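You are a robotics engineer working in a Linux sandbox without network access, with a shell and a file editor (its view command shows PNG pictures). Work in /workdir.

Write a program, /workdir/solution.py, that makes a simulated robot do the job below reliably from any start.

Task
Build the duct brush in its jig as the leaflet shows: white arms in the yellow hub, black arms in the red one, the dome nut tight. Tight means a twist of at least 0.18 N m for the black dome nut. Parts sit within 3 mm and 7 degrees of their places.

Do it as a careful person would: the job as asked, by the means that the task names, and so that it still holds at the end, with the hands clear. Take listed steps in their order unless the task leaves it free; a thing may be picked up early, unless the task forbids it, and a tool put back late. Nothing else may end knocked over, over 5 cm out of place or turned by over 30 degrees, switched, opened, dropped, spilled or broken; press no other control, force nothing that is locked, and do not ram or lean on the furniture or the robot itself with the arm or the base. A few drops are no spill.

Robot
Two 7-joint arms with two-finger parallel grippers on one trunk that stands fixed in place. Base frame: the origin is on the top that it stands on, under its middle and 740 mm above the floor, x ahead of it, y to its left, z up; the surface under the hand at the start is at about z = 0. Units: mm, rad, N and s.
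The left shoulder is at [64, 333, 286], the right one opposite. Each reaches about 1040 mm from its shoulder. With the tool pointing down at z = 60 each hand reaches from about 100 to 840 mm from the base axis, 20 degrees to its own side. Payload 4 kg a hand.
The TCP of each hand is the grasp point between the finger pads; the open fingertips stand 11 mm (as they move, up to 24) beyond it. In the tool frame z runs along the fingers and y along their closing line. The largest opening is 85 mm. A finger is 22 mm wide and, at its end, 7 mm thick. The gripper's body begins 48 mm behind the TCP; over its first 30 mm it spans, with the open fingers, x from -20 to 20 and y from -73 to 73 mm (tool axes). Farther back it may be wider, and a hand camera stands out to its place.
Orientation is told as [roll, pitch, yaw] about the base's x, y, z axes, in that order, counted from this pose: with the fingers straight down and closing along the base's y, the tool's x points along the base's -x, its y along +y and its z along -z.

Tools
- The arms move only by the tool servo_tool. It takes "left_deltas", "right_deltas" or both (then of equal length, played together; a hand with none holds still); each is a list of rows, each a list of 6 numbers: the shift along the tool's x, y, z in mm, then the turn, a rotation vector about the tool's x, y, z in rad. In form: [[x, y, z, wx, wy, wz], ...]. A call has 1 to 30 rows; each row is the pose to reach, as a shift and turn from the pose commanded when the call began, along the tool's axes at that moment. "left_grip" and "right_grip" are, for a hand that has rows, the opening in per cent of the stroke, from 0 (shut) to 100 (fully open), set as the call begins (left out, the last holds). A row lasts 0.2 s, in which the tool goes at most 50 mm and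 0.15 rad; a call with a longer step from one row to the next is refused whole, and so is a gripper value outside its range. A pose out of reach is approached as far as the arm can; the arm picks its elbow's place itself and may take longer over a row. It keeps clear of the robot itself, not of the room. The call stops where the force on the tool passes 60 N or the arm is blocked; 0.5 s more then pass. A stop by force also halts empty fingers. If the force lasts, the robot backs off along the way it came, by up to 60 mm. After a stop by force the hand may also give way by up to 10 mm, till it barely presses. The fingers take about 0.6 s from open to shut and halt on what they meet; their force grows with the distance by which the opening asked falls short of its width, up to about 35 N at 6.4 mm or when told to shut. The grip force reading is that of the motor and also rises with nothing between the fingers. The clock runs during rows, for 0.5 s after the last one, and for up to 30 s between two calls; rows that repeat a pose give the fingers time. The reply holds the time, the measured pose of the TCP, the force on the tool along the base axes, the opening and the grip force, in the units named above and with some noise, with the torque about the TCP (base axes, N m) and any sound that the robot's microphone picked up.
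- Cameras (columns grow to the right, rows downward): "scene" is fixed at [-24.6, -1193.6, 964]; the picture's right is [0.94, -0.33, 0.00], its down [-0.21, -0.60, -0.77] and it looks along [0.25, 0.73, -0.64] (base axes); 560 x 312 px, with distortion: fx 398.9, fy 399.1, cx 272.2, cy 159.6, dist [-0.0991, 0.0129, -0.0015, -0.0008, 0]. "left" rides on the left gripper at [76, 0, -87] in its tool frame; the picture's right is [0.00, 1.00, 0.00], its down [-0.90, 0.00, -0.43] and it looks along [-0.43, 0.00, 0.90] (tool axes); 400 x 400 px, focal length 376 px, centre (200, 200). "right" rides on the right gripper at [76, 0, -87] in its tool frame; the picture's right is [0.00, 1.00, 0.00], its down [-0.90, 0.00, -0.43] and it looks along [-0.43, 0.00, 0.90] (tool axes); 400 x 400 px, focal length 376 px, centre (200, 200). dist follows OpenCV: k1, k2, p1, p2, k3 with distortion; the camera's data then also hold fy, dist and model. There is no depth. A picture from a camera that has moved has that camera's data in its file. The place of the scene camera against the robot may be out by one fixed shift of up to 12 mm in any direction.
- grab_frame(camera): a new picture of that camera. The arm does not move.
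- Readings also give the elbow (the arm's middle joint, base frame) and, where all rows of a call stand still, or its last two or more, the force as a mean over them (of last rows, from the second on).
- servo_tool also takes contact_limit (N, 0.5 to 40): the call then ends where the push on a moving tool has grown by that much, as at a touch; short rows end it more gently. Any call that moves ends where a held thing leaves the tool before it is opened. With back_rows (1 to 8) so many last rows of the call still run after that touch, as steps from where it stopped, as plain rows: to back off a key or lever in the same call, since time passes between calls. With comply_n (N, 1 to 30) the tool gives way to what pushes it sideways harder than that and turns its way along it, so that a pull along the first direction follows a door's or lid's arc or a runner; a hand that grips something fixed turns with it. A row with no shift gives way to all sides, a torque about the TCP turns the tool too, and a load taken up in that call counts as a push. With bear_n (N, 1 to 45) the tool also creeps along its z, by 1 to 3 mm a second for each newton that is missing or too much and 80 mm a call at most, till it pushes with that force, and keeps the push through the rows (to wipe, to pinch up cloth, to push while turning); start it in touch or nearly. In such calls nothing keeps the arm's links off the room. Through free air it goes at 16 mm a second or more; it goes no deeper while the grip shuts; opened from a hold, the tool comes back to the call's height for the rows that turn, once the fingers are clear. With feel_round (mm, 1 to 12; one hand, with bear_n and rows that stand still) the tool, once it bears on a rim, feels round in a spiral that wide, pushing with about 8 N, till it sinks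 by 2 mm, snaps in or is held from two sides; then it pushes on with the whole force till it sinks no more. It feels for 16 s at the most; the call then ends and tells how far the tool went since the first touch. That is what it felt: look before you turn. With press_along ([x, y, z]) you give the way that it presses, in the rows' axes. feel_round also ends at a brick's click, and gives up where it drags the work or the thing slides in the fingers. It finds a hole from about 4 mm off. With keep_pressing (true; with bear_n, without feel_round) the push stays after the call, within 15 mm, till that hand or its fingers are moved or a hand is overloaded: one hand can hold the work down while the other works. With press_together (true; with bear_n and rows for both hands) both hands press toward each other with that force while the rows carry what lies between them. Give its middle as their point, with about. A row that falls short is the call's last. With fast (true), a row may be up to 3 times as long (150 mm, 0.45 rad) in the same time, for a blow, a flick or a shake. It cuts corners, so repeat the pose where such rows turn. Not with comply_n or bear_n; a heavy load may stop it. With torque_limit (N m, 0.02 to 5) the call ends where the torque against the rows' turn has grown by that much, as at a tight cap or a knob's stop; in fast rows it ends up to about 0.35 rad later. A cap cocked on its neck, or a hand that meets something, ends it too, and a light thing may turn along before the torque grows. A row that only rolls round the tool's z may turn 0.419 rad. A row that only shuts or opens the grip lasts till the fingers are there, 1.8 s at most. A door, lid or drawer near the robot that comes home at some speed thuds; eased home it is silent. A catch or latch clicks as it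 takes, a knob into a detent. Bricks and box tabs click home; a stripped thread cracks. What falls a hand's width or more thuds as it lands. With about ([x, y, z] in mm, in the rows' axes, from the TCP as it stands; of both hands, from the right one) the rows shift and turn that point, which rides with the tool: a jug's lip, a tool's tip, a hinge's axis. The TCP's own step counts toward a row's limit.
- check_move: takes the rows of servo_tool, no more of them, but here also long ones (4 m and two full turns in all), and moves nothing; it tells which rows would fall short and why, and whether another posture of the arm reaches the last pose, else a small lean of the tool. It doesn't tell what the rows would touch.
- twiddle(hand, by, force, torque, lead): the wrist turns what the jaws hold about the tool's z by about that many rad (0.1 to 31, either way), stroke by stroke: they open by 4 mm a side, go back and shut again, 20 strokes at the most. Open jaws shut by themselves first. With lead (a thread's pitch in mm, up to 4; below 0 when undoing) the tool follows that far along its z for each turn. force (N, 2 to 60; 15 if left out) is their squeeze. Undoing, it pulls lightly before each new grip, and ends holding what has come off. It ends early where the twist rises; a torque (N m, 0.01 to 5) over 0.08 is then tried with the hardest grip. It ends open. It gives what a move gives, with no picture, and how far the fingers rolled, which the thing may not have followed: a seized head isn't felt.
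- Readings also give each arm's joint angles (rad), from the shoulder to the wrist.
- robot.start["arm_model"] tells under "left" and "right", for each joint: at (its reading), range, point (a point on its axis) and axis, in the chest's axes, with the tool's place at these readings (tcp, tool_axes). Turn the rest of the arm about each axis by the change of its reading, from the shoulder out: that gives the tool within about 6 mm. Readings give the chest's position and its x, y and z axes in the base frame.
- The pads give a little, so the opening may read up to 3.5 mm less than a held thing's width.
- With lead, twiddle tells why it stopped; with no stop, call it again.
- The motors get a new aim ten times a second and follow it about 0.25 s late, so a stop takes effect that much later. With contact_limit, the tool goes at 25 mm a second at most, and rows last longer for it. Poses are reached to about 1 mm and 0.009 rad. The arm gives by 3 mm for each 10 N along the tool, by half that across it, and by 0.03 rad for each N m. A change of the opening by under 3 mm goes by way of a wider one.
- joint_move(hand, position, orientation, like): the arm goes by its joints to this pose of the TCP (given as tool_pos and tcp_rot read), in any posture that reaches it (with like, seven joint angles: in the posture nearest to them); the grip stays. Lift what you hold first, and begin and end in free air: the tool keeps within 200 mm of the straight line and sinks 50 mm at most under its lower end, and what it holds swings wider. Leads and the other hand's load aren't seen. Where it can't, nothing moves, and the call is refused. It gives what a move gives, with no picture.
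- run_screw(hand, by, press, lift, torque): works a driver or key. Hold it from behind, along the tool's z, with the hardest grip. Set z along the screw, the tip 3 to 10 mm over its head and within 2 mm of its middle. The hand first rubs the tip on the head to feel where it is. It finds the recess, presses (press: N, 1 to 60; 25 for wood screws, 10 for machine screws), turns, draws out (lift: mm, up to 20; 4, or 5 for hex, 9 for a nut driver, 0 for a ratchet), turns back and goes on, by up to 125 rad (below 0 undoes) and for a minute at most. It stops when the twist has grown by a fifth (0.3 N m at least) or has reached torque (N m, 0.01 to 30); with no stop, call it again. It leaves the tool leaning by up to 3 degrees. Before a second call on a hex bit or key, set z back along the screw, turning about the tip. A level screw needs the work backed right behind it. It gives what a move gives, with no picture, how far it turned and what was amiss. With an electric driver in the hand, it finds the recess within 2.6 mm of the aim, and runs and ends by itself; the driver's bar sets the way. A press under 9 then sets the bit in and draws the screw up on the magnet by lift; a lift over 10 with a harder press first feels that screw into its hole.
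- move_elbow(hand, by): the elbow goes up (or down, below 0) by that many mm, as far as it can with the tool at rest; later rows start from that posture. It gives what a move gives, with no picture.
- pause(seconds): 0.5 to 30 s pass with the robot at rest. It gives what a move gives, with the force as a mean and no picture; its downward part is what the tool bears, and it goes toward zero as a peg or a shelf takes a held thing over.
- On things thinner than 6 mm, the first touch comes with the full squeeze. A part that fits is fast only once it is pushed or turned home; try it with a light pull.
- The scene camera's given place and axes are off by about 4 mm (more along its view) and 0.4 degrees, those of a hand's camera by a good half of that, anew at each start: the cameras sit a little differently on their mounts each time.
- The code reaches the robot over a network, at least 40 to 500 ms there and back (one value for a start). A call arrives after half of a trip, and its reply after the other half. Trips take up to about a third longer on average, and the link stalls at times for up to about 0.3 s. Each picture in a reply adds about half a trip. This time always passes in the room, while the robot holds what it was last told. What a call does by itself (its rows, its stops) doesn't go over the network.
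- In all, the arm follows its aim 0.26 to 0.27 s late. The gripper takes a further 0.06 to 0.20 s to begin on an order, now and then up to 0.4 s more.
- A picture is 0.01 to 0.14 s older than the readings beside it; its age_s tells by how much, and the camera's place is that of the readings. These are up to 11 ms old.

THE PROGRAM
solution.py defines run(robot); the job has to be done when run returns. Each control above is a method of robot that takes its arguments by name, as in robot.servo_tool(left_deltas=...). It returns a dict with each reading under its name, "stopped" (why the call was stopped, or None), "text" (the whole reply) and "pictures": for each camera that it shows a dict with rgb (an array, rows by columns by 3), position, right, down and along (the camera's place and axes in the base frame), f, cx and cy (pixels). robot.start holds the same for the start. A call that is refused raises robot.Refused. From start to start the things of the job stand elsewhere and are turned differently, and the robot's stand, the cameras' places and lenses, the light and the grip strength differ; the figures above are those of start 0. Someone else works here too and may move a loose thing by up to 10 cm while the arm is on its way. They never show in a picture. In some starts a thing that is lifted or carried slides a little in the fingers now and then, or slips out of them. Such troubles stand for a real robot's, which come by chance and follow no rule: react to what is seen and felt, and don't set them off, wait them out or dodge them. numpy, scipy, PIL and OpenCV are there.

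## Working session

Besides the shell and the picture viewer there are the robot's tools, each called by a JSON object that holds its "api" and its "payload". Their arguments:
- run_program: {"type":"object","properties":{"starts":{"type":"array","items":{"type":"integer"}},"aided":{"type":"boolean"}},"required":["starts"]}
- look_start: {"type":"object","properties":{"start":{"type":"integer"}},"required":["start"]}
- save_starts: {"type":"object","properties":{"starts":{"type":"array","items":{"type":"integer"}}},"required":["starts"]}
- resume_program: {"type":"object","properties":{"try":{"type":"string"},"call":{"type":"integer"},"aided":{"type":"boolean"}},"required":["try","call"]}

Start 0 reads:
time: 0.0
left_tool_pos: [376.1, 0.8, 350.5]
left_tcp_rot: [0.0, 0.0, 0.0]
left_ft_force: [0.7, 0.8, 0.0]
left_ft_torque: [0.01, 0.01, -0.03]
left_gripper_width: 85.0
left_grasp_force: 0.0
left_joint angles: [0.902, 0.344, 0.152, 1.297, -0.051, 1.503, 2.386]
left_elbow: [154.3, 223.0, 680.2]
right_tool_pos: [416.3, -402.0, 278.1]
right_tcp_rot: [0.0, 0.0, 0.0]
right_ft_force: [-0.1, 0.2, 0.0]
right_ft_torque: [0.01, -0.02, -0.01]
right_gripper_width: 85.2
right_grasp_force: 0.1
right_joint angles: [0.86, 0.459, 1.529, 1.799, -0.471, 1.347, -2.367]
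right_elbow: [193.2, -191.5, 662.3]
chest position: [0.1, -0.0, 286.0]
chest axes: [[1.0, -0.0004, 0.0], [0.0004, 1.0, 0.0], [0.0, 0.0, 1.0]]
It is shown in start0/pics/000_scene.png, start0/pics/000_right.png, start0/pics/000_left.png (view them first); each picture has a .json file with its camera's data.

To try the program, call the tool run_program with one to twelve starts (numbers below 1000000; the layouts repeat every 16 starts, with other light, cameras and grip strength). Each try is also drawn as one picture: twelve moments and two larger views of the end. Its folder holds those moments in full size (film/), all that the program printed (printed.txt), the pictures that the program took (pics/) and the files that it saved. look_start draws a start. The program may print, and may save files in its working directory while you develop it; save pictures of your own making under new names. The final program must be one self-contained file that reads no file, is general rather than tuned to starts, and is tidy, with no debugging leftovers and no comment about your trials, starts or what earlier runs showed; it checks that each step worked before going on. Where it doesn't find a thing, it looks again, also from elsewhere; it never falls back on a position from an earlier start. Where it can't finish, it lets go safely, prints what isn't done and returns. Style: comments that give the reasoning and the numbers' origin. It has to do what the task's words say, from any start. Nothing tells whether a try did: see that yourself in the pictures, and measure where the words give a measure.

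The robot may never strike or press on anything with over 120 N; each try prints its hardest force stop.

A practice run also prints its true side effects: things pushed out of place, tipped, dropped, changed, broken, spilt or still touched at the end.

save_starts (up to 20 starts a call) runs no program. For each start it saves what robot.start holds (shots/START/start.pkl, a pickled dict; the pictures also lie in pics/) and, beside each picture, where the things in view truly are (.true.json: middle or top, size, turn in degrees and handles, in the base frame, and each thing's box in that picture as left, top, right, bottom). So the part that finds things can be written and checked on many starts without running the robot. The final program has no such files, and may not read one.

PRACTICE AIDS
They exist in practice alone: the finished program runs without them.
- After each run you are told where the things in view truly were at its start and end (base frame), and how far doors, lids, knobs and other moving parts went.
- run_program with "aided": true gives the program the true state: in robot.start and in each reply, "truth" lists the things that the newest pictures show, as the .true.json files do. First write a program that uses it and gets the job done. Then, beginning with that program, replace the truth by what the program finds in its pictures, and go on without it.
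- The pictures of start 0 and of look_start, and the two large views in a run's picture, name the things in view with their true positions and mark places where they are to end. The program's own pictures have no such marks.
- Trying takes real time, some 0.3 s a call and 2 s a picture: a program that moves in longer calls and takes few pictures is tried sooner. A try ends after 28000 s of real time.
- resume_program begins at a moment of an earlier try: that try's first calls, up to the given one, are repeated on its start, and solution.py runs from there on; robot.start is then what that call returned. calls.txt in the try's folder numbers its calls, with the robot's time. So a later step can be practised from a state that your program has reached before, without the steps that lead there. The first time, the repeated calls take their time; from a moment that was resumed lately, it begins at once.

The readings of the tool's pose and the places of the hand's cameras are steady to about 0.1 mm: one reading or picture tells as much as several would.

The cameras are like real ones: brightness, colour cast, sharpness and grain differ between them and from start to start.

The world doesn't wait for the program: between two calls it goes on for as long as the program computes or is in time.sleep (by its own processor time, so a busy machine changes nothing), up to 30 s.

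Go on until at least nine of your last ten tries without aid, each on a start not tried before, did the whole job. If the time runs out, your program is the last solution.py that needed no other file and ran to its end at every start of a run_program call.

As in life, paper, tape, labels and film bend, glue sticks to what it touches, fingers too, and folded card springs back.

```bash
cd /workdir; ls -laR . | head -50; cat start0/pics/*.json; nproc; free -g
```

```text
.:
total 16
drwxr-xr-x  4 agent agent 4096 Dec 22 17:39 .
drwxr-xr-x 22 root  root  4096 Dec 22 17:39 ..
drwxr-xr-x  2 agent agent 4096 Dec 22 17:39 pics
drwxr-xr-x  3 agent agent 4096 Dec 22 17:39 start0

./pics:
total 8
drwxr-xr-x 2 agent agent 4096 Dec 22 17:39 .
drwxr-xr-x 4 agent agent 4096 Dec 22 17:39 ..

./start0:
total 12
drwxr-xr-x 3 agent agent 4096 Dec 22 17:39 .
drwxr-xr-x 4 agent agent 4096 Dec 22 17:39 ..
drwxr-xr-x 2 agent agent 4096 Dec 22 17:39 pics

./start0/pics:
total 680
drwxr-xr-x 2 agent agent   4096 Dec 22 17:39 .
drwxr-xr-x 3 agent agent   4096 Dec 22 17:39 ..
-rw-r--r-- 1 agent agent    192 Jan  1  1970 000_left.json
-rw-r--r-- 1 agent agent 203126 Jan  1  1970 000_left.png
-rw-r--r-- 1 agent agent    193 Jan  1  1970 000_right.json
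-rw-r--r-- 1 agent agent 231055 Jan  1  1970 000_right.png
-rw-r--r-- 1 agent agent    276 Jan  1  1970 000_scene.json
-rw-r--r-- 1 agent agent 236875 Jan  1  1970 000_scene.png
{"position": [301.3, 0.7, 437.0], "right": [0.0008, 1.0, -0.0015], "down": [0.9019, -0.0001, 0.4319], "along": [0.4319, -0.0017, -0.9019], "f": 376.1, "cx": 200.0, "cy": 200.0, "age_s": 0.048}{"position": [339.8, -401.7, 365.0], "right": [0.0013, 1.0, -0.0013], "down": [0.9018, -0.0007, 0.432], "along": [0.432, -0.0017, -0.9018], "f": 376.1, "cx": 200.0, "cy": 200.0, "age_s": 0.033}{"position": [-24.6, -1193.6, 964.0], "right": [0.9439, -0.3303, 0.0], "down": [-0.2114, -0.604, -0.7684], "along": [0.2538, 0.7253, -0.6399], "f": 398.9, "cx": 272.2, "cy": 159.6, "fy": 399.1, "dist": [-0.0991, 0.0129, -0.0015, -0.0008, 0], "model": "radial", "age_s": 0.093}2
               total        used        free      shared  buff/cache   available
Mem:               3           0           3           0           0           3
Swap:              0           0           0
```

View /workdir/start0/pics/000_scene.png

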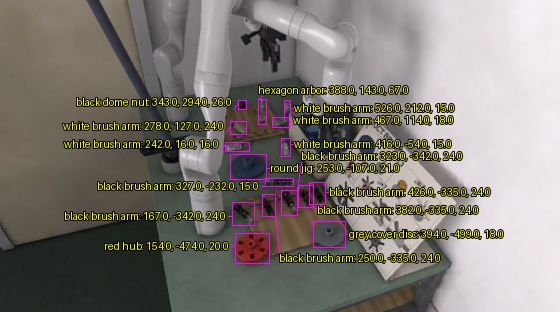

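View /workdir/start0/pics/000_right.png

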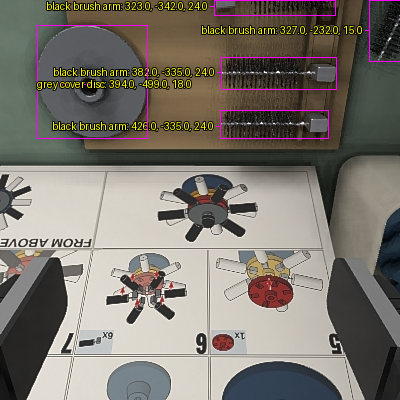

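View /workdir/start0/pics/000_left.png

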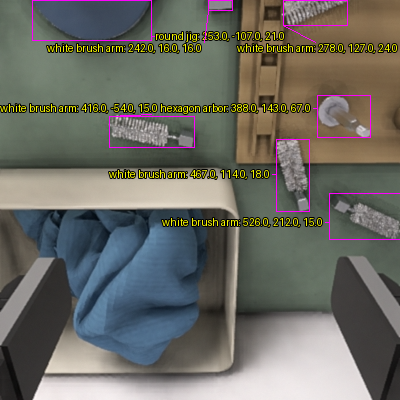

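{"api": "save_starts", "payload": {"starts": [0,1,2,3,4,5,6,7,8,9,10,11,12,13,14,15]}}

```text
shots/0: start.pkl, pics/000_scene.true.json, pics/000_right.true.json, pics/000_left.true.json
shots/1: start.pkl, pics/000_scene.true.json, pics/000_right.true.json, pics/000_left.true.json
shots/2: start.pkl, pics/000_scene.true.json, pics/000_right.true.json, pics/000_left.true.json
shots/3: start.pkl, pics/000_scene.true.json, pics/000_right.true.json, pics/000_left.true.json
shots/4: start.pkl, pics/000_scene.true.json, pics/000_right.true.json, pics/000_left.true.json
shots/5: start.pkl, pics/000_scene.true.json, pics/000_right.true.json, pics/000_left.true.json
shots/6: start.pkl, pics/000_scene.true.json, pics/000_right.true.json, pics/000_left.true.json
shots/7: start.pkl, pics/000_scene.true.json, pics/000_right.true.json, pics/000_left.true.json
shots/8: start.pkl, pics/000_scene.true.json, pics/000_right.true.json, pics/000_left.true.json
shots/9: start.pkl, pics/000_scene.true.json, pics/000_right.true.json, pics/000_left.true.json
shots/10: start.pkl, pics/000_scene.true.json, pics/000_right.true.json, pics/000_left.true.json
shots/11: start.pkl, pics/000_scene.true.json, pics/000_right.true.json, pics/000_left.true.json
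shots/12: start.pkl, pics/000_scene.true.json, pics/000_right.true.json, pics/000_left.true.json
shots/13: start.pkl, pics/000_scene.true.json, pics/000_right.true.json, pics/000_left.true.json
shots/14: start.pkl, pics/000_scene.true.json, pics/000_right.true.json, pics/000_left.true.json
shots/15: start.pkl, pics/000_scene.true.json, pics/000_right.true.json, pics/000_left.true.json
```

{"api": "look_start", "payload": {"start": 1}}

```text
time: 0.0
left_tool_pos: [467.1, 278.1, 327.4]
left_tcp_rot: [0.0, -0.002, 0.0]
left_ft_force: [1.1, -0.3, -0.6]
left_ft_torque: [0.0, -0.02, 0.01]
left_gripper_width: 85.1
left_grasp_force: 0.1
left_joint angles: [-0.613, 0.442, -1.122, 1.487, 0.398, 1.459, 2.627]
left_elbow: [199.5, 438.2, 669.9]
right_tool_pos: [497.2, -219.8, 305.7]
right_tcp_rot: [0.002, -0.002, -0.002]
right_ft_force: [-0.1, -0.8, 0.7]
right_ft_torque: [-0.04, -0.04, -0.02]
right_gripper_width: 85.1
right_grasp_force: 0.0
right_joint angles: [-0.398, 0.562, -1.1, 1.41, 0.497, 1.464, 2.452]
right_elbow: [258.4, -422.5, 645.3]
chest position: [0.0, -0.1, 285.8]
chest axes: [[1.0, -0.0004, 0.0], [0.0004, 1.0, 0.0], [0.0, 0.0, 1.0]]
pictures: runs/002_start1/pics/000_scene.png, runs/002_start1/pics/000_right.png, runs/002_start1/pics/000_left.png
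```

```bash
cd /workdir; ls -R shots/0; cat shots/0/pics/000_scene.true.json; echo; python3 -c "
import pickle
d=pickle.load(open('shots/0/start.pkl','rb'))
for k,v in d.items():
    if k=='pictures':
        for c,p in v.items(): print(c,{a:(b if a!='rgb' else b.shape) for a,b in p.items()})
    else: print(k,v)
"; python3 -c "import cv2,scipy,numpy,sys;print(cv2.__version__,scipy.__version__,numpy.__version__,sys.version)"; pip list 2>/dev/null
```

```text
shots/0:
pics
start.pkl

shots/0/pics:
000_left.json
000_left.png
000_left.true.json
000_right.json
000_right.png
000_right.true.json
000_scene.json
000_scene.png
000_scene.true.json
{"time_s": 0.0, "things": [{"name": "round jig", "centre": [253.0, -107.0, 21.0], "size": [130.0, 130.0, 42.0], "yaw": -106.0, "tilt": 0, "foot_top_z": [0.0, 42.0], "box": [230, 154, 266, 179]}, {"name": "hexagon arbor", "centre": [388.0, 143.0, 67.0], "size": [32.0, 32.0, 115.0], "yaw": -100.0, "tilt": 0, "foot_top_z": [9.0, 124.0], "box": [258, 99, 266, 124]}, {"name": "white brush arm", "centre": [278.0, 127.0, 24.0], "size": [96.0, 24.0, 30.0], "yaw": -67.0, "tilt": 0, "foot_top_z": [9.0, 39.0], "box": [230, 121, 246, 134]}, {"name": "white brush arm", "centre": [416.0, -54.0, 15.0], "size": [96.0, 24.0, 30.0], "yaw": -102.0, "tilt": 0, "foot_top_z": [0.0, 30.0], "box": [281, 138, 290, 156]}, {"name": "white brush arm", "centre": [242.0, 16.0, 16.0], "size": [96.0, 24.0, 30.0], "yaw": -177.0, "tilt": 90, "foot_top_z": [-6.0, 37.0], "box": [225, 142, 249, 151]}, {"name": "white brush arm", "centre": [526.0, 212.0, 15.0], "size": [96.0, 24.0, 30.0], "yaw": 64.0, "tilt": 0, "foot_top_z": [0.0, 30.0], "box": [284, 100, 290, 117]}, {"name": "white brush arm", "centre": [467.0, 114.0, 18.0], "size": [96.0, 24.0, 30.0], "yaw": -160.0, "tilt":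 3, "foot_top_z": [0.0, 35.0], "box": [272, 117, 289, 127]}, {"name": "red hub", "centre": [154.0, -474.0, 20.0], "size": [97.0, 97.0, 28.0], "yaw": 46.0, "tilt": 8, "foot_top_z": [-3.0, 44.0], "box": [235, 233, 269, 263]}, {"name": "black brush arm", "centre": [327.0, -232.0, 15.0], "size": [96.0, 24.0, 30.0], "yaw": -18.0, "tilt": 0, "foot_top_z": [0.0, 30.0], "box": [265, 178, 293, 186]}, {"name": "black brush arm", "centre": [250.0, -335.0, 24.0], "size": [96.0, 24.0, 30.0], "yaw": -90.0, "tilt": 0, "foot_top_z": [9.0, 39.0], "box": [262, 194, 275, 216]}, {"name": "black brush arm", "centre": [323.0, -342.0, 24.0], "size": [96.0, 24.0, 30.0], "yaw": 94.0, "tilt": 0, "foot_top_z": [9.0, 39.0], "box": [281, 190, 297, 215]}, {"name": "black brush arm", "centre": [167.0, -342.0, 24.0], "size": [96.0, 24.0, 30.0], "yaw": 114.0, "tilt": 0, "foot_top_z": [9.0, 39.0], "box": [232, 202, 254, 225]}, {"name": "black brush arm", "centre": [382.0, -335.0, 24.0], "size": [96.0, 24.0, 30.0], "yaw": -90.0, "tilt": 0, "foot_top_z": [9.0, 39.0], "box": [298, 185, 313, 207]}, {"name": "black brush arm", "centre": [426.0, -335.0, 24.0], "size": [96.0, 24.0, 30.0], "yaw": -90.0, "tilt": 0, "foot_top_z": [9.0, 39.0], "box": [309, 182, 325, 204]}, {"name": "grey cover disc", "centre": [394.0, -499.0, 18.0], "size": [98.0, 98.0, 17.0], "yaw": -122.0, "tilt": 0, "foot_top_z": [9.0, 26.0], "box": [313, 221, 345, 247]}, {"name": "black dome nut", "centre": [343.0, 294.0, 26.0], "size": [32.0, 32.0, 34.0], "yaw": -82.0, "tilt": 0, "foot_top_z": [9.0, 43.0], "box": [238, 100, 246, 109]}]}
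stopped None
text time: 0.0
left_tool_pos: [376.1, 0.8, 350.5]
left_tcp_rot: [0.0, 0.0, 0.0]
left_ft_force: [0.7, 0.8, 0.0]
left_ft_torque: [0.01, 0.01, -0.03]
left_gripper_width: 85.0
left_grasp_force: 0.0
left_joint angles: [0.902, 0.344, 0.152, 1.297, -0.051, 1.503, 2.386]
left_elbow: [154.3, 223.0, 680.2]
right_tool_pos: [416.3, -402.0, 278.1]
right_tcp_rot: [0.0, 0.0, 0.0]
right_ft_force: [-0.1, 0.2, 0.0]
right_ft_torque: [0.01, -0.02, -0.01]
right_gripper_width: 85.2
right_grasp_force: 0.1
right_joint angles: [0.86, 0.459, 1.529, 1.799, -0.471, 1.347, -2.367]
right_elbow: [193.2, -191.5, 662.3]
chest position: [0.1, -0.0, 286.0]
chest axes: [[1.0, -0.0004, 0.0], [0.0004, 1.0, 0.0], [0.0, 0.0, 1.0]]
time 0.0
left_tool_pos [376.1, 0.8, 350.5]
left_tcp_rot [0.0, 0.0, 0.0]
left_ft_force [0.7, 0.8, 0.0]
left_ft_torque [0.01, 0.01, -0.03]
left_gripper_width 85.0
left_grasp_force 0.0
left_joint angles [0.902, 0.344, 0.152, 1.297, -0.051, 1.503, 2.386]
left_elbow [154.3, 223.0, 680.2]
right_tool_pos [416.3, -402.0, 278.1]
right_tcp_rot [0.0, 0.0, 0.0]
right_ft_force [-0.1, 0.2, 0.0]
right_ft_torque [0.01, -0.02, -0.01]
right_gripper_width 85.2
right_grasp_force 0.1
right_joint angles [0.86, 0.459, 1.529, 1.799, -0.471, 1.347, -2.367]
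right_elbow [193.2, -191.5, 662.3]
chest position [0.1, -0.0, 286.0]
chest axes [[1.0, -0.0004, 0.0], [0.0004, 1.0, 0.0], [0.0, 0.0, 1.0]]
scene {'position': array([  -24.6, -1193.6,   964. ]), 'right': array([ 0.9439, -0.3303,  0.    ]), 'down': array([-0.2114, -0.604 , -0.7684]), 'along': array([ 0.2538,  0.7253, -0.6399]), 'f': 398.9, 'cx': 272.2, 'cy': 159.6, 'fy': 399.1, 'dist': array([-0.0991,  0.0129, -0.0015, -0.0008,  0.    ]), 'model': 'radial', 'age_s': 0.093, 'rgb': (312, 560, 3)}
right {'position': array([ 339.8, -401.7,  365. ]), 'right': array([ 0.0013,  1.    , -0.0013]), 'down': array([ 9.018e-01, -7.000e-04,  4.320e-01]), 'along': array([ 0.432 , -0.0017, -0.9018]), 'f': 376.1, 'cx': 200.0, 'cy': 200.0, 'age_s': 0.033, 'rgb': (400, 400, 3)}
left {'position': array([301.3,   0.7, 437. ]), 'right': array([ 8.0e-04,  1.0e+00, -1.5e-03]), 'down': array([ 9.019e-01, -1.000e-04,  4.319e-01]), 'along': array([ 0.4319, -0.0017, -0.9019]), 'f': 376.1, 'cx': 200.0, 'cy': 200.0, 'age_s': 0.048, 'rgb': (400, 400, 3)}
arm_model {'left': {'at': [0.90268, 0.34435, 0.15115, 1.29765, -0.05096, 1.50325, 2.38499], 'range': [[-3.05433, 3.05433], [-2.19911, 2.19911], [-3.05433, 3.05433], [0.03491, 2.53073], [-3.05433, 3.05433], [-2.04204, 2.04204], [-3.05433, 3.05433]], 'point': [[60.0, 330.0, -128.3], [64.2, 333.3, 0.0], [113.2, 281.5, 198.1], [152.8, 221.1, 395.8], [299.6, 73.7, 381.4], [376.3, 1.0, 374.2], [376.2, 0.9, 206.8]], 'axis': [[0.0, 0.0, -1.0], [0.785, 0.6195, 0.0], [0.2092, -0.2651, 0.9413], [0.6883, 0.7237, 0.0509], [0.7253, -0.6851, -0.0674], [0.6866, 0.727, 0.0], [0.0, 0.0, -1.0]], 'slides': [False, False, False, False, False, False, False], 'tcp': [376.2, 0.9, 64.7], 'tool_axes': [[-1.0, 0.0003, 0.0], [0.0003, 1.0, 0.0], [0.0, 0.0, -1.0]]}, 'right': {'at':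 [0.86062, 0.4585, 1.52908, 1.79996, -0.47072, 1.34705, -2.36614], 'range': [[-3.05433, 3.05433], [-2.19911, 2.19911], [-3.05433, 3.05433], [0.03491, 2.53073], [-3.05433, 3.05433], [-2.04204, 2.04204], [-3.05433, 3.05433]], 'point': [[60.0, -330.0, -128.3], [64.1, -333.5, 0.0], [129.6, -267.1, 188.7], [193.8, -192.0, 374.5], [342.4, -329.8, 325.5], [416.3, -402.0, 302.0], [416.4, -401.9, 134.6]], 'axis': [[0.0, 0.0, 1.0], [-0.7583, 0.6519, 0.0], [-0.2885, -0.3356, -0.8967], [0.5524, 0.7066, -0.4422], [-0.696, 0.6829, 0.2217], [0.7004, 0.7138, 0.0001], [-0.0002, 0.0, 1.0]], 'slides': [False, False, False, False, False, False, False], 'tcp': [416.5, -401.9, -7.5], 'tool_axes': [[-1.0, 0.0004, -0.0002], [0.0004, 1.0, 0.0], [0.0002, 0.0, -1.0]]}}
4.12.0 1.16.1 2.3.5 3.13.15 (main, Aug  5 2026, 12:25:43) [GCC 15.3.0]
```

View /workdir/runs/002_start1/pics/000_scene.png

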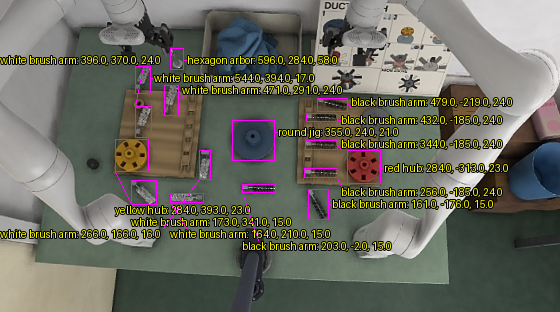

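```bash
cd /workdir; mkdir -p v; cat > mont.py <<'E'
import sys,cv2,numpy as np
def montage(files,out,cols,scale=1,labels=None):
    ims=[cv2.imread(f) if isinstance(f,str) else f for f in files]
    ims=[cv2.resize(i,None,fx=scale,fy=scale,interpolation=cv2.INTER_CUBIC) if scale!=1 else i.copy() for i in ims]
    h=max(i.shape[0] for i in ims);w=max(i.shape[1] for i in ims)
    rows=(len(ims)+cols-1)//cols
    M=np.zeros((rows*h,cols*w,3),np.uint8)
    for k,i in enumerate(ims):
        t=labels[k] if labels else (files[k][-24:] if isinstance(files[k],str) else str(k))
        cv2.putText(i,t,(3,14),0,0.45,(0,255,255),1)
        M[k//cols*h:k//cols*h+i.shape[0],k%cols*w:k%cols*w+i.shape[1]]=i
    cv2.imwrite(out,M)
if __name__=='__main__':
    montage(sys.argv[4:],sys.argv[1],int(sys.argv[2]),float(sys.argv[3]))
E
python3 - <<'E'
from mont import *
for j in range(2):
    montage([f'shots/{i}/pics/000_scene.png' for i in range(8*j,8*j+8)],f'v/scenes{j}.png',2,1.4,[str(i) for i in range(8*j,8*j+8)])
for j in range(2):
    montage([f'shots/{i}/pics/000_{c}.png' for i in range(8*j,8*j+8) for c in ('right','left')],f'v/hands{j}.png',4,1,[str(i) for i in range(8*j,8*j+8) for c in 'ab'])
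E
python3 - <<'E'
import json
for i in range(16):
    T={}
    for c in ('scene','left','right'):
        for t in json.load(open(f'/workdir/shots/{i}/pics/000_{c}.true.json'))['things']:
            T[(t['name'],tuple(t['centre']))]=t
    print('==',i,len(T))
    for k in sorted(T): t=T[k];print('  ',t['name'],t['centre'],t['size'],t['yaw'],t['tilt'],t['foot_top_z'],{a:b for a,b in t.items() if a not in('name','centre','size','yaw','tilt','foot_top_z','box')} or '')
E
```

```text
== 0 16
   black brush arm [167.0, -342.0, 24.0] [96.0, 24.0, 30.0] 114.0 0 [9.0, 39.0] 
   black brush arm [250.0, -335.0, 24.0] [96.0, 24.0, 30.0] -90.0 0 [9.0, 39.0] 
   black brush arm [323.0, -342.0, 24.0] [96.0, 24.0, 30.0] 94.0 0 [9.0, 39.0] 
   black brush arm [327.0, -232.0, 15.0] [96.0, 24.0, 30.0] -18.0 0 [0.0, 30.0] 
   black brush arm [382.0, -335.0, 24.0] [96.0, 24.0, 30.0] -90.0 0 [9.0, 39.0] 
   black brush arm [426.0, -335.0, 24.0] [96.0, 24.0, 30.0] -90.0 0 [9.0, 39.0] 
   black dome nut [343.0, 294.0, 26.0] [32.0, 32.0, 34.0] -82.0 0 [9.0, 43.0] 
   grey cover disc [394.0, -499.0, 18.0] [98.0, 98.0, 17.0] -122.0 0 [9.0, 26.0] 
   hexagon arbor [388.0, 143.0, 67.0] [32.0, 32.0, 115.0] -100.0 0 [9.0, 124.0] 
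   red hub [154.0, -474.0, 20.0] [97.0, 97.0, 28.0] 46.0 8 [-3.0, 44.0] 
   round jig [253.0, -107.0, 21.0] [130.0, 130.0, 42.0] -106.0 0 [0.0, 42.0] 
   white brush arm [242.0, 16.0, 16.0] [96.0, 24.0, 30.0] -177.0 90 [-6.0, 37.0] 
   white brush arm [278.0, 127.0, 24.0] [96.0, 24.0, 30.0] -67.0 0 [9.0, 39.0] 
   white brush arm [416.0, -54.0, 15.0] [96.0, 24.0, 30.0] -102.0 0 [0.0, 30.0] 
   white brush arm [467.0, 114.0, 18.0] [96.0, 24.0, 30.0] -160.0 3 [0.0, 35.0] 
   white brush arm [526.0, 212.0, 15.0] [96.0, 24.0, 30.0] 64.0 0 [0.0, 30.0] 
== 1 16
   black brush arm [161.0, -176.0, 15.0] [96.0, 24.0, 30.0] -150.0 0 [0.0, 30.0] 
   black brush arm [203.0, -2.0, 15.0] [96.0, 24.0, 30.0] -89.0 0 [0.0, 30.0] 
   black brush arm [256.0, -185.0, 24.0] [96.0, 24.0, 30.0] -90.0 0 [9.0, 39.0] 
   black brush arm [344.0, -185.0, 24.0] [96.0, 24.0, 30.0] -90.0 0 [9.0, 39.0] 
   black brush arm [432.0, -185.0, 24.0] [96.0, 24.0, 30.0] -90.0 0 [9.0, 39.0] 
   black brush arm [479.0, -219.0, 24.0] [96.0, 24.0, 30.0] -101.0 0 [9.0, 39.0] 
   hexagon arbor [596.0, 284.0, 58.0] [32.0, 32.0, 115.0] 51.0 0 [0.0, 115.0] 
   red hub [284.0, -313.0, 23.0] [97.0, 97.0, 28.0] -90.0 0 [9.0, 37.0] 
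   round jig [355.0, 24.0, 21.0] [130.0, 130.0, 42.0] -60.0 0 [0.0, 42.0] 
   white brush arm [164.0, 210.0, 15.0] [96.0, 24.0, 30.0] 92.0 0 [0.0, 30.0] 
   white brush arm [173.0, 341.0, 15.0] [96.0, 24.0, 30.0] -130.0 0 [0.0, 30.0] 
   white brush arm [266.0, 166.0, 16.0] [96.0, 24.0, 30.0] 177.0 90 [-6.0, 37.0] 
   white brush arm [396.0, 370.0, 24.0] [96.0, 24.0, 30.0] -12.0 0 [9.0, 39.0] 
   white brush arm [471.0, 291.0, 24.0] [96.0, 24.0, 30.0] -11.0 0 [9.0, 39.0] 
   white brush arm [544.0, 394.0, 17.0] [96.0, 24.0, 30.0] -11.0 11 [-7.0, 41.0] 
   yellow hub [284.0, 393.0, 23.0] [97.0, 97.0, 28.0] -90.0 0 [9.0, 37.0] 
== 2 16
   black brush arm [188.0, -272.0, 15.0] [96.0, 24.0, 30.0] -88.0 0 [0.0, 30.0] 
   black brush arm [256.0, -285.0, 24.0] [96.0, 24.0, 30.0] -90.0 0 [9.0, 39.0] 
   black brush arm [300.0, -285.0, 24.0] [96.0, 24.0, 30.0] -90.0 0 [9.0, 39.0] 
   black brush arm [370.0, -256.0, 24.0] [96.0, 24.0, 30.0] -82.0 0 [9.0, 39.0] 
   black brush arm [422.0, -29.0, 15.0] [96.0, 24.0, 30.0] 72.0 0 [0.0, 30.0] 
   black brush arm [476.0, -285.0, 24.0] [96.0, 24.0, 30.0] -90.0 0 [9.0, 39.0] 
   hexagon arbor [579.0, 320.0, 58.0] [32.0, 32.0, 115.0] -56.0 0 [0.0, 115.0] 
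   red hub [238.0, -415.0, 23.0] [97.0, 97.0, 28.0] -178.0 0 [9.0, 37.0] 
   round jig [261.0, -118.0, 21.0] [130.0, 130.0, 42.0] 98.0 0 [0.0, 42.0] 
   white brush arm [263.0, 153.0, 24.0] [96.0, 24.0, 30.0] 46.0 0 [9.0, 39.0] 
   white brush arm [288.0, 283.0, 24.0] [96.0, 24.0, 30.0] 145.0 0 [9.0, 39.0] 
   white brush arm [401.0, 190.0, 24.0] [96.0, 24.0, 30.0] 42.0 0 [9.0, 39.0] 
   white brush arm [429.0, 70.0, 15.0] [96.0, 24.0, 30.0] 22.0 0 [0.0, 30.0] 
   white brush arm [441.0, -149.0, 15.0] [96.0, 24.0, 30.0] 105.0 0 [0.0, 30.0] 
   white brush arm [569.0, 160.0, 15.0] [96.0, 24.0, 30.0] -49.0 0 [0.0, 30.0] 
   yellow hub [236.0, 38.0, 14.0] [97.0, 97.0, 28.0] 94.0 0 [0.0, 28.0] 
== 3 16
   black brush arm [204.0, -378.0, 17.0] [96.0, 24.0, 30.0] -4.0 3 [0.0, 35.0] 
   black brush arm [219.0, -482.0, 24.0] [96.0, 24.0, 30.0] -170.0 0 [9.0, 39.0] 
   black brush arm [311.0, -415.0, 24.0] [96.0, 24.0, 30.0] -13.0 0 [9.0, 39.0] 
   black brush arm [448.0, -448.0, 24.0] [96.0, 24.0, 30.0] 105.0 0 [9.0, 39.0] 
   black brush arm [454.0, -109.0, 15.0] [96.0, 24.0, 30.0] 80.0 0 [0.0, 30.0] 
   grey cover disc [423.0, -572.0, 18.0] [98.0, 98.0, 17.0] 129.0 0 [9.0, 26.0] 
   hexagon arbor [460.0, 238.0, 67.0] [32.0, 32.0, 115.0] 71.0 0 [9.0, 124.0] 
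   red hub [218.0, -614.0, 19.0] [97.0, 97.0, 28.0] -24.0 5 [-1.0, 39.0] 
   round jig [356.0, -160.0, 21.0] [130.0, 130.0, 42.0] -90.0 0 [0.0, 42.0] 
   white brush arm [139.0, 41.0, 15.0] [96.0, 24.0, 30.0] 136.0 0 [0.0, 30.0] 
   white brush arm [204.0, -133.0, 15.0] [96.0, 24.0, 30.0] 112.0 0 [0.0, 30.0] 
   white brush arm [299.0, 52.0, 24.0] [96.0, 24.0, 30.0] -152.0 0 [9.0, 39.0] 
   white brush arm [309.0, 289.0, 15.0] [96.0, 24.0, 30.0] 54.0 0 [0.0, 30.0] 
   white brush arm [492.0, 48.0, 20.0] [96.0, 24.0, 30.0] 179.0 6 [0.0, 39.0] 
   white brush arm [519.0, 131.0, 24.0] [96.0, 24.0, 30.0] 22.0 0 [9.0, 39.0] 
   yellow hub [219.0, 155.0, 22.0] [97.0, 97.0, 28.0] 179.0 10 [0.0, 45.0] 
== 4 16
   black brush arm [187.0, -398.0, 15.0] [96.0, 24.0, 30.0] -120.0 0 [0.0, 30.0] 
   black brush arm [300.0, -385.0, 24.0] [96.0, 24.0, 30.0] -90.0 0 [9.0, 39.0] 
   black brush arm [334.0, -286.0, 15.0] [96.0, 24.0, 30.0] 15.0 0 [0.0, 30.0] 
   black brush arm [344.0, -385.0, 24.0] [96.0, 24.0, 30.0] -90.0 0 [9.0, 39.0] 
   black brush arm [442.0, -328.0, 24.0] [96.0, 24.0, 30.0] 76.0 0 [9.0, 39.0] 
   grey cover disc [426.0, -513.0, 18.0] [98.0, 98.0, 17.0] -90.0 0 [9.0, 26.0] 
   hexagon arbor [538.0, 317.0, 11.0] [32.0, 32.0, 115.0] 153.0 98 [-15.0, 38.0] 
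   red hub [303.0, -559.0, 23.0] [97.0, 97.0, 28.0] -72.0 0 [9.0, 37.0] 
   round jig [396.0, -178.0, 21.0] [130.0, 130.0, 42.0] -88.0 0 [0.0, 42.0] 
   white brush arm [127.0, 12.0, 15.0] [96.0, 24.0, 30.0] -160.0 0 [0.0, 30.0] 
   white brush arm [188.0, 93.0, 17.0] [96.0, 24.0, 30.0] -180.0 11 [-6.0, 41.0] 
   white brush arm [218.0, -56.0, 15.0] [96.0, 24.0, 30.0] -82.0 0 [0.0, 30.0] 
   white brush arm [344.0, 318.0, 15.0] [96.0, 24.0, 30.0] 126.0 0 [0.0, 30.0] 
   white brush arm [411.0, 145.0, 24.0] [96.0, 24.0, 30.0] 94.0 0 [9.0, 39.0] 
   white brush arm [566.0, 127.0, 16.0] [96.0, 24.0, 30.0] -15.0 90 [-6.0, 37.0] 
   yellow hub [312.0, 110.0, 23.0] [97.0, 97.0, 28.0] -175.0 0 [9.0, 37.0] 
== 5 16
   black brush arm [131.0, -28.0, 15.0] [96.0, 24.0, 30.0] -164.0 0 [0.0, 30.0] 
   black brush arm [217.0, 105.0, 15.0] [96.0, 24.0, 30.0] 161.0 0 [0.0, 30.0] 
   black brush arm [274.0, 35.0, 15.0] [96.0, 24.0, 30.0] 174.0 0 [0.0, 30.0] 
   black brush arm [426.0, -221.0, 24.0] [96.0, 24.0, 30.0] -4.0 0 [9.0, 39.0] 
   black brush arm [444.0, -72.0, 24.0] [96.0, 24.0, 30.0] 153.0 0 [9.0, 39.0] 
   black brush arm [449.0, 22.0, 15.0] [96.0, 24.0, 30.0] 169.0 0 [0.0, 30.0] 
   hexagon arbor [386.0, 630.0, 58.0] [32.0, 32.0, 115.0] 96.0 0 [0.0, 115.0] 
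   red hub [170.0, -161.0, 19.0] [97.0, 97.0, 28.0] 120.0 6 [-2.0, 40.0] 
   round jig [379.0, 144.0, 21.0] [130.0, 130.0, 42.0] 94.0 0 [0.0, 42.0] 
   white brush arm [187.0, 388.0, 15.0] [96.0, 24.0, 30.0] 92.0 0 [0.0, 30.0] 
   white brush arm [312.0, 276.0, 15.0] [96.0, 24.0, 30.0] 175.0 0 [0.0, 30.0] 
   white brush arm [313.0, 617.0, 15.0] [96.0, 24.0, 30.0] 98.0 0 [0.0, 30.0] 
   white brush arm [413.0, 397.0, 24.0] [96.0, 24.0, 30.0] -115.0 0 [9.0, 39.0] 
   white brush arm [424.0, 271.0, 15.0] [96.0, 24.0, 30.0] 2.0 0 [0.0, 30.0] 
   white brush arm [528.0, 350.0, 16.0] [96.0, 24.0, 30.0] 89.0 90 [-6.0, 37.0] 
   yellow hub [298.0, 392.0, 23.0] [97.0, 97.0, 28.0] 18.0 0 [9.0, 37.0] 
== 6 16
   black brush arm [169.0, -344.0, 15.0] [96.0, 24.0, 30.0] -137.0 0 [0.0, 30.0] 
   black brush arm [300.0, -185.0, 24.0] [96.0, 24.0, 30.0] -90.0 0 [9.0, 39.0] 
   black brush arm [373.0, 162.0, 15.0] [96.0, 24.0, 30.0] 3.0 0 [0.0, 30.0] 
   black brush arm [392.0, -166.0, 24.0] [96.0, 24.0, 30.0] 0.0 0 [9.0, 39.0] 
   black brush arm [441.0, -212.0, 24.0] [96.0, 24.0, 30.0] -174.0 0 [9.0, 39.0] 
   grey cover disc [419.0, -324.0, 18.0] [98.0, 98.0, 17.0] 111.0 0 [9.0, 26.0] 
   hexagon arbor [130.0, 264.0, 58.0] [32.0, 32.0, 115.0] 44.0 0 [0.0, 115.0] 
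   red hub [284.0, -313.0, 23.0] [97.0, 97.0, 28.0] -90.0 0 [9.0, 37.0] 
   round jig [280.0, 34.0, 21.0] [130.0, 130.0, 42.0] 130.0 0 [0.0, 42.0] 
   white brush arm [132.0, 184.0, 15.0] [96.0, 24.0, 30.0] 177.0 0 [0.0, 30.0] 
   white brush arm [381.0, 338.0, 24.0] [96.0, 24.0, 30.0] 5.0 0 [9.0, 39.0] 
   white brush arm [443.0, 46.0, 15.0] [96.0, 24.0, 30.0] -25.0 0 [0.0, 30.0] 
   white brush arm [476.0, 474.0, 24.0] [96.0, 24.0, 30.0] 73.0 0 [9.0, 39.0] 
   white brush arm [577.0, 269.0, 15.0] [96.0, 24.0, 30.0] 72.0 0 [0.0, 30.0] 
   white brush arm [584.0, 373.0, 15.0] [96.0, 24.0, 30.0] -16.0 0 [0.0, 30.0] 
   yellow hub [223.0, 435.0, 23.0] [97.0, 97.0, 28.0] 20.0 0 [9.0, 37.0] 
== 7 16
   black brush arm [202.0, -183.0, 16.0] [96.0, 24.0, 30.0] -96.0 90 [-6.0, 37.0] 
   black brush arm [227.0, -13.0, 15.0] [96.0, 24.0, 30.0] -95.0 0 [0.0, 30.0] 
   black brush arm [311.0, -142.0, 16.0] [96.0, 24.0, 30.0] -24.0 1 [0.0, 32.0] 
   black brush arm [353.0, -222.0, 24.0] [96.0, 24.0, 30.0] -7.0 0 [9.0, 39.0] 
   black brush arm [476.0, -235.0, 24.0] [96.0, 24.0, 30.0] -90.0 0 [9.0, 39.0] 
   grey cover disc [413.0, -417.0, 17.0] [98.0, 98.0, 17.0] -71.0 11 [-2.0, 37.0] 
   hexagon arbor [428.0, 155.0, 67.0] [32.0, 32.0, 115.0] -133.0 0 [9.0, 124.0] 
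   red hub [198.0, -424.0, 20.0] [97.0, 97.0, 28.0] -137.0 7 [-2.0, 42.0] 
   round jig [407.0, 24.0, 21.0] [130.0, 130.0, 42.0] 140.0 0 [0.0, 42.0] 
   white brush arm [156.0, 203.0, 15.0] [96.0, 24.0, 30.0] 160.0 0 [0.0, 30.0] 
   white brush arm [180.0, 347.0, 15.0] [96.0, 24.0, 30.0] 129.0 0 [0.0, 30.0] 
   white brush arm [239.0, 115.0, 15.0] [96.0, 24.0, 30.0] -159.0 0 [0.0, 30.0] 
   white brush arm [315.0, 260.0, 24.0] [96.0, 24.0, 30.0] -134.0 0 [9.0, 39.0] 
   white brush arm [491.0, 433.0, 17.0] [96.0, 24.0, 30.0] 80.0 11 [-7.0, 41.0] 
   white brush arm [527.0, 246.0, 17.0] [96.0, 24.0, 30.0] -177.0 3 [0.0, 34.0] 
   yellow hub [318.0, 419.0, 20.0] [97.0, 97.0, 28.0] -27.0 7 [-2.0, 43.0] 
== 8 16
   black brush arm [204.0, -403.0, 15.0] [96.0, 24.0, 30.0] -91.0 0 [0.0, 30.0] 
   black brush arm [239.0, -97.0, 15.0] [96.0, 24.0, 30.0] 124.0 0 [0.0, 30.0] 
   black brush arm [286.0, -199.0, 15.0] [96.0, 24.0, 30.0] -6.0 0 [0.0, 30.0] 
   black brush arm [287.0, -512.0, 15.0] [96.0, 24.0, 30.0] -153.0 0 [0.0, 30.0] 
   black brush arm [321.0, -259.0, 24.0] [96.0, 24.0, 30.0] 169.0 0 [9.0, 39.0] 
   black brush arm [476.0, -285.0, 24.0] [96.0, 24.0, 30.0] -90.0 0 [9.0, 39.0] 
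   hexagon arbor [216.0, 176.0, 58.0] [32.0, 32.0, 115.0] -153.0 0 [0.0, 115.0] 
   red hub [314.0, -405.0, 23.0] [97.0, 97.0, 28.0] 89.0 0 [9.0, 37.0] 
   round jig [424.0, -109.0, 21.0] [130.0, 130.0, 42.0] 168.0 0 [0.0, 42.0] 
   white brush arm [158.0, 265.0, 15.0] [96.0, 24.0, 30.0] 140.0 0 [0.0, 30.0] 
   white brush arm [208.0, 58.0, 15.0] [96.0, 24.0, 30.0] 127.0 0 [0.0, 30.0] 
   white brush arm [351.0, 137.0, 24.0] [96.0, 24.0, 30.0] -56.0 0 [9.0, 39.0] 
   white brush arm [353.0, 211.0, 24.0] [96.0, 24.0, 30.0] 2.0 0 [9.0, 39.0] 
   white brush arm [456.0, 397.0, 15.0] [96.0, 24.0, 30.0] 141.0 0 [0.0, 30.0] 
   white brush arm [555.0, 304.0, 15.0] [96.0, 24.0, 30.0] 14.0 0 [0.0, 30.0] 
   yellow hub [318.0, 320.0, 23.0] [97.0, 97.0, 28.0] 113.0 0 [9.0, 37.0] 
== 9 16
   black brush arm [193.0, -228.0, 24.0] [96.0, 24.0, 30.0] 171.0 0 [9.0, 39.0] 
   black brush arm [205.0, -127.0, 15.0] [96.0, 24.0, 30.0] 77.0 0 [0.0, 30.0] 
   black brush arm [212.0, -2.0, 15.0] [96.0, 24.0, 30.0] 136.0 0 [0.0, 30.0] 
   black brush arm [309.0, -165.0, 24.0] [96.0, 24.0, 30.0] 161.0 0 [9.0, 39.0] 
   black brush arm [385.0, -186.0, 24.0] [96.0, 24.0, 30.0] -89.0 0 [9.0, 39.0] 
   black brush arm [459.0, -117.0, 21.0] [96.0, 24.0, 30.0] -88.0 8 [0.0, 42.0] 
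   hexagon arbor [298.0, 353.0, 67.0] [32.0, 32.0, 115.0] -121.0 0 [9.0, 124.0] 
   red hub [189.0, -360.0, 19.0] [97.0, 97.0, 28.0] 119.0 6 [-2.0, 41.0] 
   round jig [356.0, 40.0, 21.0] [130.0, 130.0, 42.0] -90.0 0 [0.0, 42.0] 
   white brush arm [181.0, 376.0, 15.0] [96.0, 24.0, 30.0] -139.0 0 [0.0, 30.0] 
   white brush arm [263.0, 169.0, 16.0] [96.0, 24.0, 30.0] 178.0 90 [-6.0, 37.0] 
   white brush arm [364.0, 442.0, 24.0] [96.0, 24.0, 30.0] 99.0 0 [9.0, 39.0] 
   white brush arm [427.0, 283.0, 24.0] [96.0, 24.0, 30.0] -119.0 0 [9.0, 39.0] 
   white brush arm [471.0, 134.0, 15.0] [96.0, 24.0, 30.0] 84.0 0 [0.0, 30.0] 
   white brush arm [540.0, 484.0, 16.0] [96.0, 24.0, 30.0] 8.0 90 [-6.0, 37.0] 
   yellow hub [255.0, 493.0, 19.0] [97.0, 97.0, 28.0] -92.0 5 [0.0, 38.0] 
== 10 16
   black brush arm [256.0, -216.0, 24.0] [96.0, 24.0, 30.0] 80.0 0 [9.0, 39.0] 
   black brush arm [344.0, -185.0, 24.0] [96.0, 24.0, 30.0] -90.0 0 [9.0, 39.0] 
   black brush arm [388.0, -185.0, 24.0] [96.0, 24.0, 30.0] -90.0 0 [9.0, 39.0] 
   black brush arm [432.0, -185.0, 24.0] [96.0, 24.0, 30.0] -90.0 0 [9.0, 39.0] 
   black brush arm [476.0, -185.0, 24.0] [96.0, 24.0, 30.0] -90.0 0 [9.0, 39.0] 
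   grey cover disc [423.0, -377.0, 16.0] [98.0, 98.0, 17.0] -114.0 9 [-2.0, 34.0] 
   hexagon arbor [387.0, 378.0, 67.0] [32.0, 32.0, 115.0] -161.0 0 [9.0, 124.0] 
   red hub [262.0, -358.0, 23.0] [97.0, 97.0, 28.0] -108.0 0 [9.0, 37.0] 
   round jig [397.0, 39.0, 21.0] [130.0, 130.0, 42.0] -85.0 0 [0.0, 42.0] 
   white brush arm [185.0, 234.0, 15.0] [96.0, 24.0, 30.0] 61.0 0 [0.0, 30.0] 
   white brush arm [210.0, -10.0, 15.0] [96.0, 24.0, 30.0] -107.0 0 [0.0, 30.0] 
   white brush arm [256.0, 131.0, 15.0] [96.0, 24.0, 30.0] -37.0 0 [0.0, 30.0] 
   white brush arm [359.0, 492.0, 15.0] [96.0, 24.0, 30.0] 180.0 0 [0.0, 30.0] 
   white brush arm [419.0, 176.0, 15.0] [96.0, 24.0, 30.0] -13.0 0 [0.0, 30.0] 
   white brush arm [489.0, 259.0, 20.0] [96.0, 24.0, 30.0] -164.0 6 [0.0, 40.0] 
   yellow hub [216.0, 419.0, 22.0] [97.0, 97.0, 28.0] 109.0 9 [-2.0, 46.0] 
== 11 16
   black brush arm [256.0, -235.0, 24.0] [96.0, 24.0, 30.0] -90.0 0 [9.0, 39.0] 
   black brush arm [324.0, -247.0, 24.0] [96.0, 24.0, 30.0] 61.0 0 [9.0, 39.0] 
   black brush arm [430.0, -126.0, 15.0] [96.0, 24.0, 30.0] -23.0 0 [0.0, 30.0] 
   black brush arm [432.0, -235.0, 24.0] [96.0, 24.0, 30.0] -90.0 0 [9.0, 39.0] 
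   black brush arm [476.0, -235.0, 24.0] [96.0, 24.0, 30.0] -90.0 0 [9.0, 39.0] 
   grey cover disc [416.0, -382.0, 18.0] [98.0, 98.0, 17.0] 144.0 0 [9.0, 26.0] 
   hexagon arbor [350.0, 120.0, 58.0] [32.0, 32.0, 115.0] 95.0 0 [0.0, 115.0] 
   red hub [211.0, -353.0, 21.0] [97.0, 97.0, 28.0] 100.0 8 [-1.0, 43.0] 
   round jig [288.0, 13.0, 21.0] [130.0, 130.0, 42.0] -100.0 0 [0.0, 42.0] 
   white brush arm [173.0, 350.0, 15.0] [96.0, 24.0, 30.0] 114.0 0 [0.0, 30.0] 
   white brush arm [338.0, 254.0, 24.0] [96.0, 24.0, 30.0] -14.0 0 [9.0, 39.0] 
   white brush arm [399.0, 457.0, 15.0] [96.0, 24.0, 30.0] 83.0 0 [0.0, 30.0] 
   white brush arm [466.0, 81.0, 15.0] [96.0, 24.0, 30.0] 112.0 0 [0.0, 30.0] 
   white brush arm [543.0, 353.0, 15.0] [96.0, 24.0, 30.0] 75.0 0 [0.0, 30.0] 
   white brush arm [609.0, 204.0, 15.0] [96.0, 24.0, 30.0] 0.0 0 [0.0, 30.0] 
   yellow hub [284.0, 343.0, 23.0] [97.0, 97.0, 28.0] -90.0 0 [9.0, 37.0] 
== 12 16
   black brush arm [241.0, -269.0, 15.0] [96.0, 24.0, 30.0] -21.0 0 [0.0, 30.0] 
   black brush arm [276.0, -634.0, 15.0] [96.0, 24.0, 30.0] -141.0 0 [0.0, 30.0] 
   black brush arm [317.0, -390.0, 24.0] [96.0, 24.0, 30.0] 100.0 0 [9.0, 39.0] 
   black brush arm [388.0, -385.0, 24.0] [96.0, 24.0, 30.0] -90.0 0 [9.0, 39.0] 
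   black brush arm [483.0, -151.0, 15.0] [96.0, 24.0, 30.0] -84.0 0 [0.0, 30.0] 
   grey cover disc [426.0, -587.0, 15.0] [98.0, 98.0, 17.0] 55.0 7 [-3.0, 32.0] 
   hexagon arbor [142.0, 24.0, 58.0] [32.0, 32.0, 115.0] -60.0 0 [0.0, 115.0] 
   red hub [206.0, -513.0, 21.0] [97.0, 97.0, 28.0] 162.0 8 [-2.0, 43.0] 
   round jig [356.0, -160.0, 21.0] [130.0, 130.0, 42.0] -90.0 0 [0.0, 42.0] 
   white brush arm [171.0, 182.0, 16.0] [96.0, 24.0, 30.0] -165.0 90 [-6.0, 37.0] 
   white brush arm [213.0, -71.0, 15.0] [96.0, 24.0, 30.0] -122.0 0 [0.0, 30.0] 
   white brush arm [277.0, 314.0, 15.0] [96.0, 24.0, 30.0] 115.0 0 [0.0, 30.0] 
   white brush arm [298.0, 56.0, 24.0] [96.0, 24.0, 30.0] -150.0 0 [9.0, 39.0] 
   white brush arm [424.0, 105.0, 24.0] [96.0, 24.0, 30.0] -7.0 0 [9.0, 39.0] 
   white brush arm [557.0, 131.0, 15.0] [96.0, 24.0, 30.0] 44.0 0 [0.0, 30.0] 
   yellow hub [463.0, 258.0, 21.0] [97.0, 97.0, 28.0] -169.0 9 [-1.0, 44.0] 
== 13 16
   black brush arm [192.0, -499.0, 15.0] [96.0, 24.0, 30.0] -107.0 0 [0.0, 30.0] 
   black brush arm [195.0, -286.0, 15.0] [96.0, 24.0, 30.0] 92.0 0 [0.0, 30.0] 
   black brush arm [256.0, -385.0, 24.0] [96.0, 24.0, 30.0] -90.0 0 [9.0, 39.0] 
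   black brush arm [300.0, -385.0, 24.0] [96.0, 24.0, 30.0] -90.0 0 [9.0, 39.0] 
   black brush arm [364.0, -370.0, 24.0] [96.0, 24.0, 30.0] 124.0 0 [9.0, 39.0] 
   black brush arm [475.0, -373.0, 24.0] [96.0, 24.0, 30.0] 117.0 0 [9.0, 39.0] 
   hexagon arbor [500.0, 66.0, 67.0] [32.0, 32.0, 115.0] 175.0 0 [9.0, 124.0] 
   red hub [289.0, -563.0, 23.0] [97.0, 97.0, 28.0] -8.0 0 [9.0, 37.0] 
   round jig [329.0, -201.0, 21.0] [130.0, 130.0, 42.0] 50.0 0 [0.0, 42.0] 
   white brush arm [144.0, -11.0, 15.0] [96.0, 24.0, 30.0] -178.0 0 [0.0, 30.0] 
   white brush arm [196.0, 143.0, 15.0] [96.0, 24.0, 30.0] -77.0 0 [0.0, 30.0] 
   white brush arm [458.0, -91.0, 15.0] [96.0, 24.0, 30.0] -82.0 0 [0.0, 30.0] 
   white brush arm [493.0, 164.0, 24.0] [96.0, 24.0, 30.0] -67.0 0 [9.0, 39.0] 
   white brush arm [502.0, 289.0, 17.0] [96.0, 24.0, 30.0] 79.0 10 [-7.0, 40.0] 
   white brush arm [577.0, 110.0, 15.0] [96.0, 24.0, 30.0] 59.0 0 [0.0, 30.0] 
   yellow hub [337.0, 274.0, 20.0] [97.0, 97.0, 28.0] 147.0 7 [-2.0, 42.0] 
== 14 16
   black brush arm [164.0, -89.0, 15.0] [96.0, 24.0, 30.0] -144.0 0 [0.0, 30.0] 
   black brush arm [222.0, 69.0, 15.0] [96.0, 24.0, 30.0] 136.0 0 [0.0, 30.0] 
   black brush arm [239.0, -171.0, 20.0] [96.0, 24.0, 30.0] -14.0 6 [0.0, 39.0] 
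   black brush arm [432.0, -85.0, 24.0] [96.0, 24.0, 30.0] -90.0 0 [9.0, 39.0] 
   black brush arm [434.0, 1.0, 15.0] [96.0, 24.0, 30.0] -173.0 0 [0.0, 30.0] 
   black brush arm [472.0, -326.0, 15.0] [96.0, 24.0, 30.0] -111.0 0 [0.0, 30.0] 
   hexagon arbor [410.0, 433.0, 67.0] [32.0, 32.0, 115.0] 1.0 0 [9.0, 124.0] 
   red hub [303.0, -273.0, 22.0] [97.0, 97.0, 28.0] 85.0 9 [-1.0, 45.0] 
   round jig [376.0, 171.0, 21.0] [130.0, 130.0, 42.0] 112.0 0 [0.0, 42.0] 
   white brush arm [168.0, 495.0, 15.0] [96.0, 24.0, 30.0] 104.0 0 [0.0, 30.0] 
   white brush arm [216.0, 268.0, 19.0] [96.0, 24.0, 30.0] 79.0 5 [0.0, 39.0] 
   white brush arm [221.0, 364.0, 18.0] [96.0, 24.0, 30.0] -12.0 4 [0.0, 37.0] 
   white brush arm [389.0, 352.0, 24.0] [96.0, 24.0, 30.0] -97.0 0 [9.0, 39.0] 
   white brush arm [498.0, 406.0, 24.0] [96.0, 24.0, 30.0] 81.0 0 [9.0, 39.0] 
   white brush arm [550.0, 402.0, 15.0] [96.0, 24.0, 30.0] 89.0 0 [0.0, 30.0] 
   yellow hub [295.0, 599.0, 14.0] [97.0, 97.0, 28.0] -134.0 0 [0.0, 28.0] 
== 15 16
   black brush arm [149.0, -520.0, 15.0] [96.0, 24.0, 30.0] -164.0 0 [0.0, 30.0] 
   black brush arm [270.0, -390.0, 24.0] [96.0, 24.0, 30.0] 46.0 0 [9.0, 39.0] 
   black brush arm [280.0, -279.0, 15.0] [96.0, 24.0, 30.0] -156.0 0 [0.0, 30.0] 
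   black brush arm [386.0, -362.0, 24.0] [96.0, 24.0, 30.0] 90.0 0 [9.0, 39.0] 
   black brush arm [432.0, -385.0, 24.0] [96.0, 24.0, 30.0] -90.0 0 [9.0, 39.0] 
   black brush arm [445.0, -274.0, 15.0] [96.0, 24.0, 30.0] -167.0 0 [0.0, 30.0] 
   hexagon arbor [370.0, 291.0, 58.0] [32.0, 32.0, 115.0] 68.0 0 [0.0, 115.0] 
   red hub [284.0, -513.0, 23.0] [97.0, 97.0, 28.0] -90.0 0 [9.0, 37.0] 
   round jig [409.0, -122.0, 21.0] [130.0, 130.0, 42.0] 109.0 0 [0.0, 42.0] 
   white brush arm [184.0, 44.0, 17.0] [96.0, 24.0, 30.0] 174.0 10 [-7.0, 40.0] 
   white brush arm [225.0, -75.0, 15.0] [96.0, 24.0, 30.0] 112.0 0 [0.0, 30.0] 
   white brush arm [255.0, -189.0, 15.0] [96.0, 24.0, 30.0] 50.0 0 [0.0, 30.0] 
   white brush arm [432.0, 90.0, 24.0] [96.0, 24.0, 30.0] 117.0 0 [9.0, 39.0] 
   white brush arm [478.0, 312.0, 15.0] [96.0, 24.0, 30.0] 95.0 0 [0.0, 30.0] 
   white brush arm [515.0, 125.0, 17.0] [96.0, 24.0, 30.0] 117.0 3 [0.0, 35.0] 
   yellow hub [193.0, 133.0, 20.0] [97.0, 97.0, 28.0] -176.0 6 [0.0, 39.0] 
```

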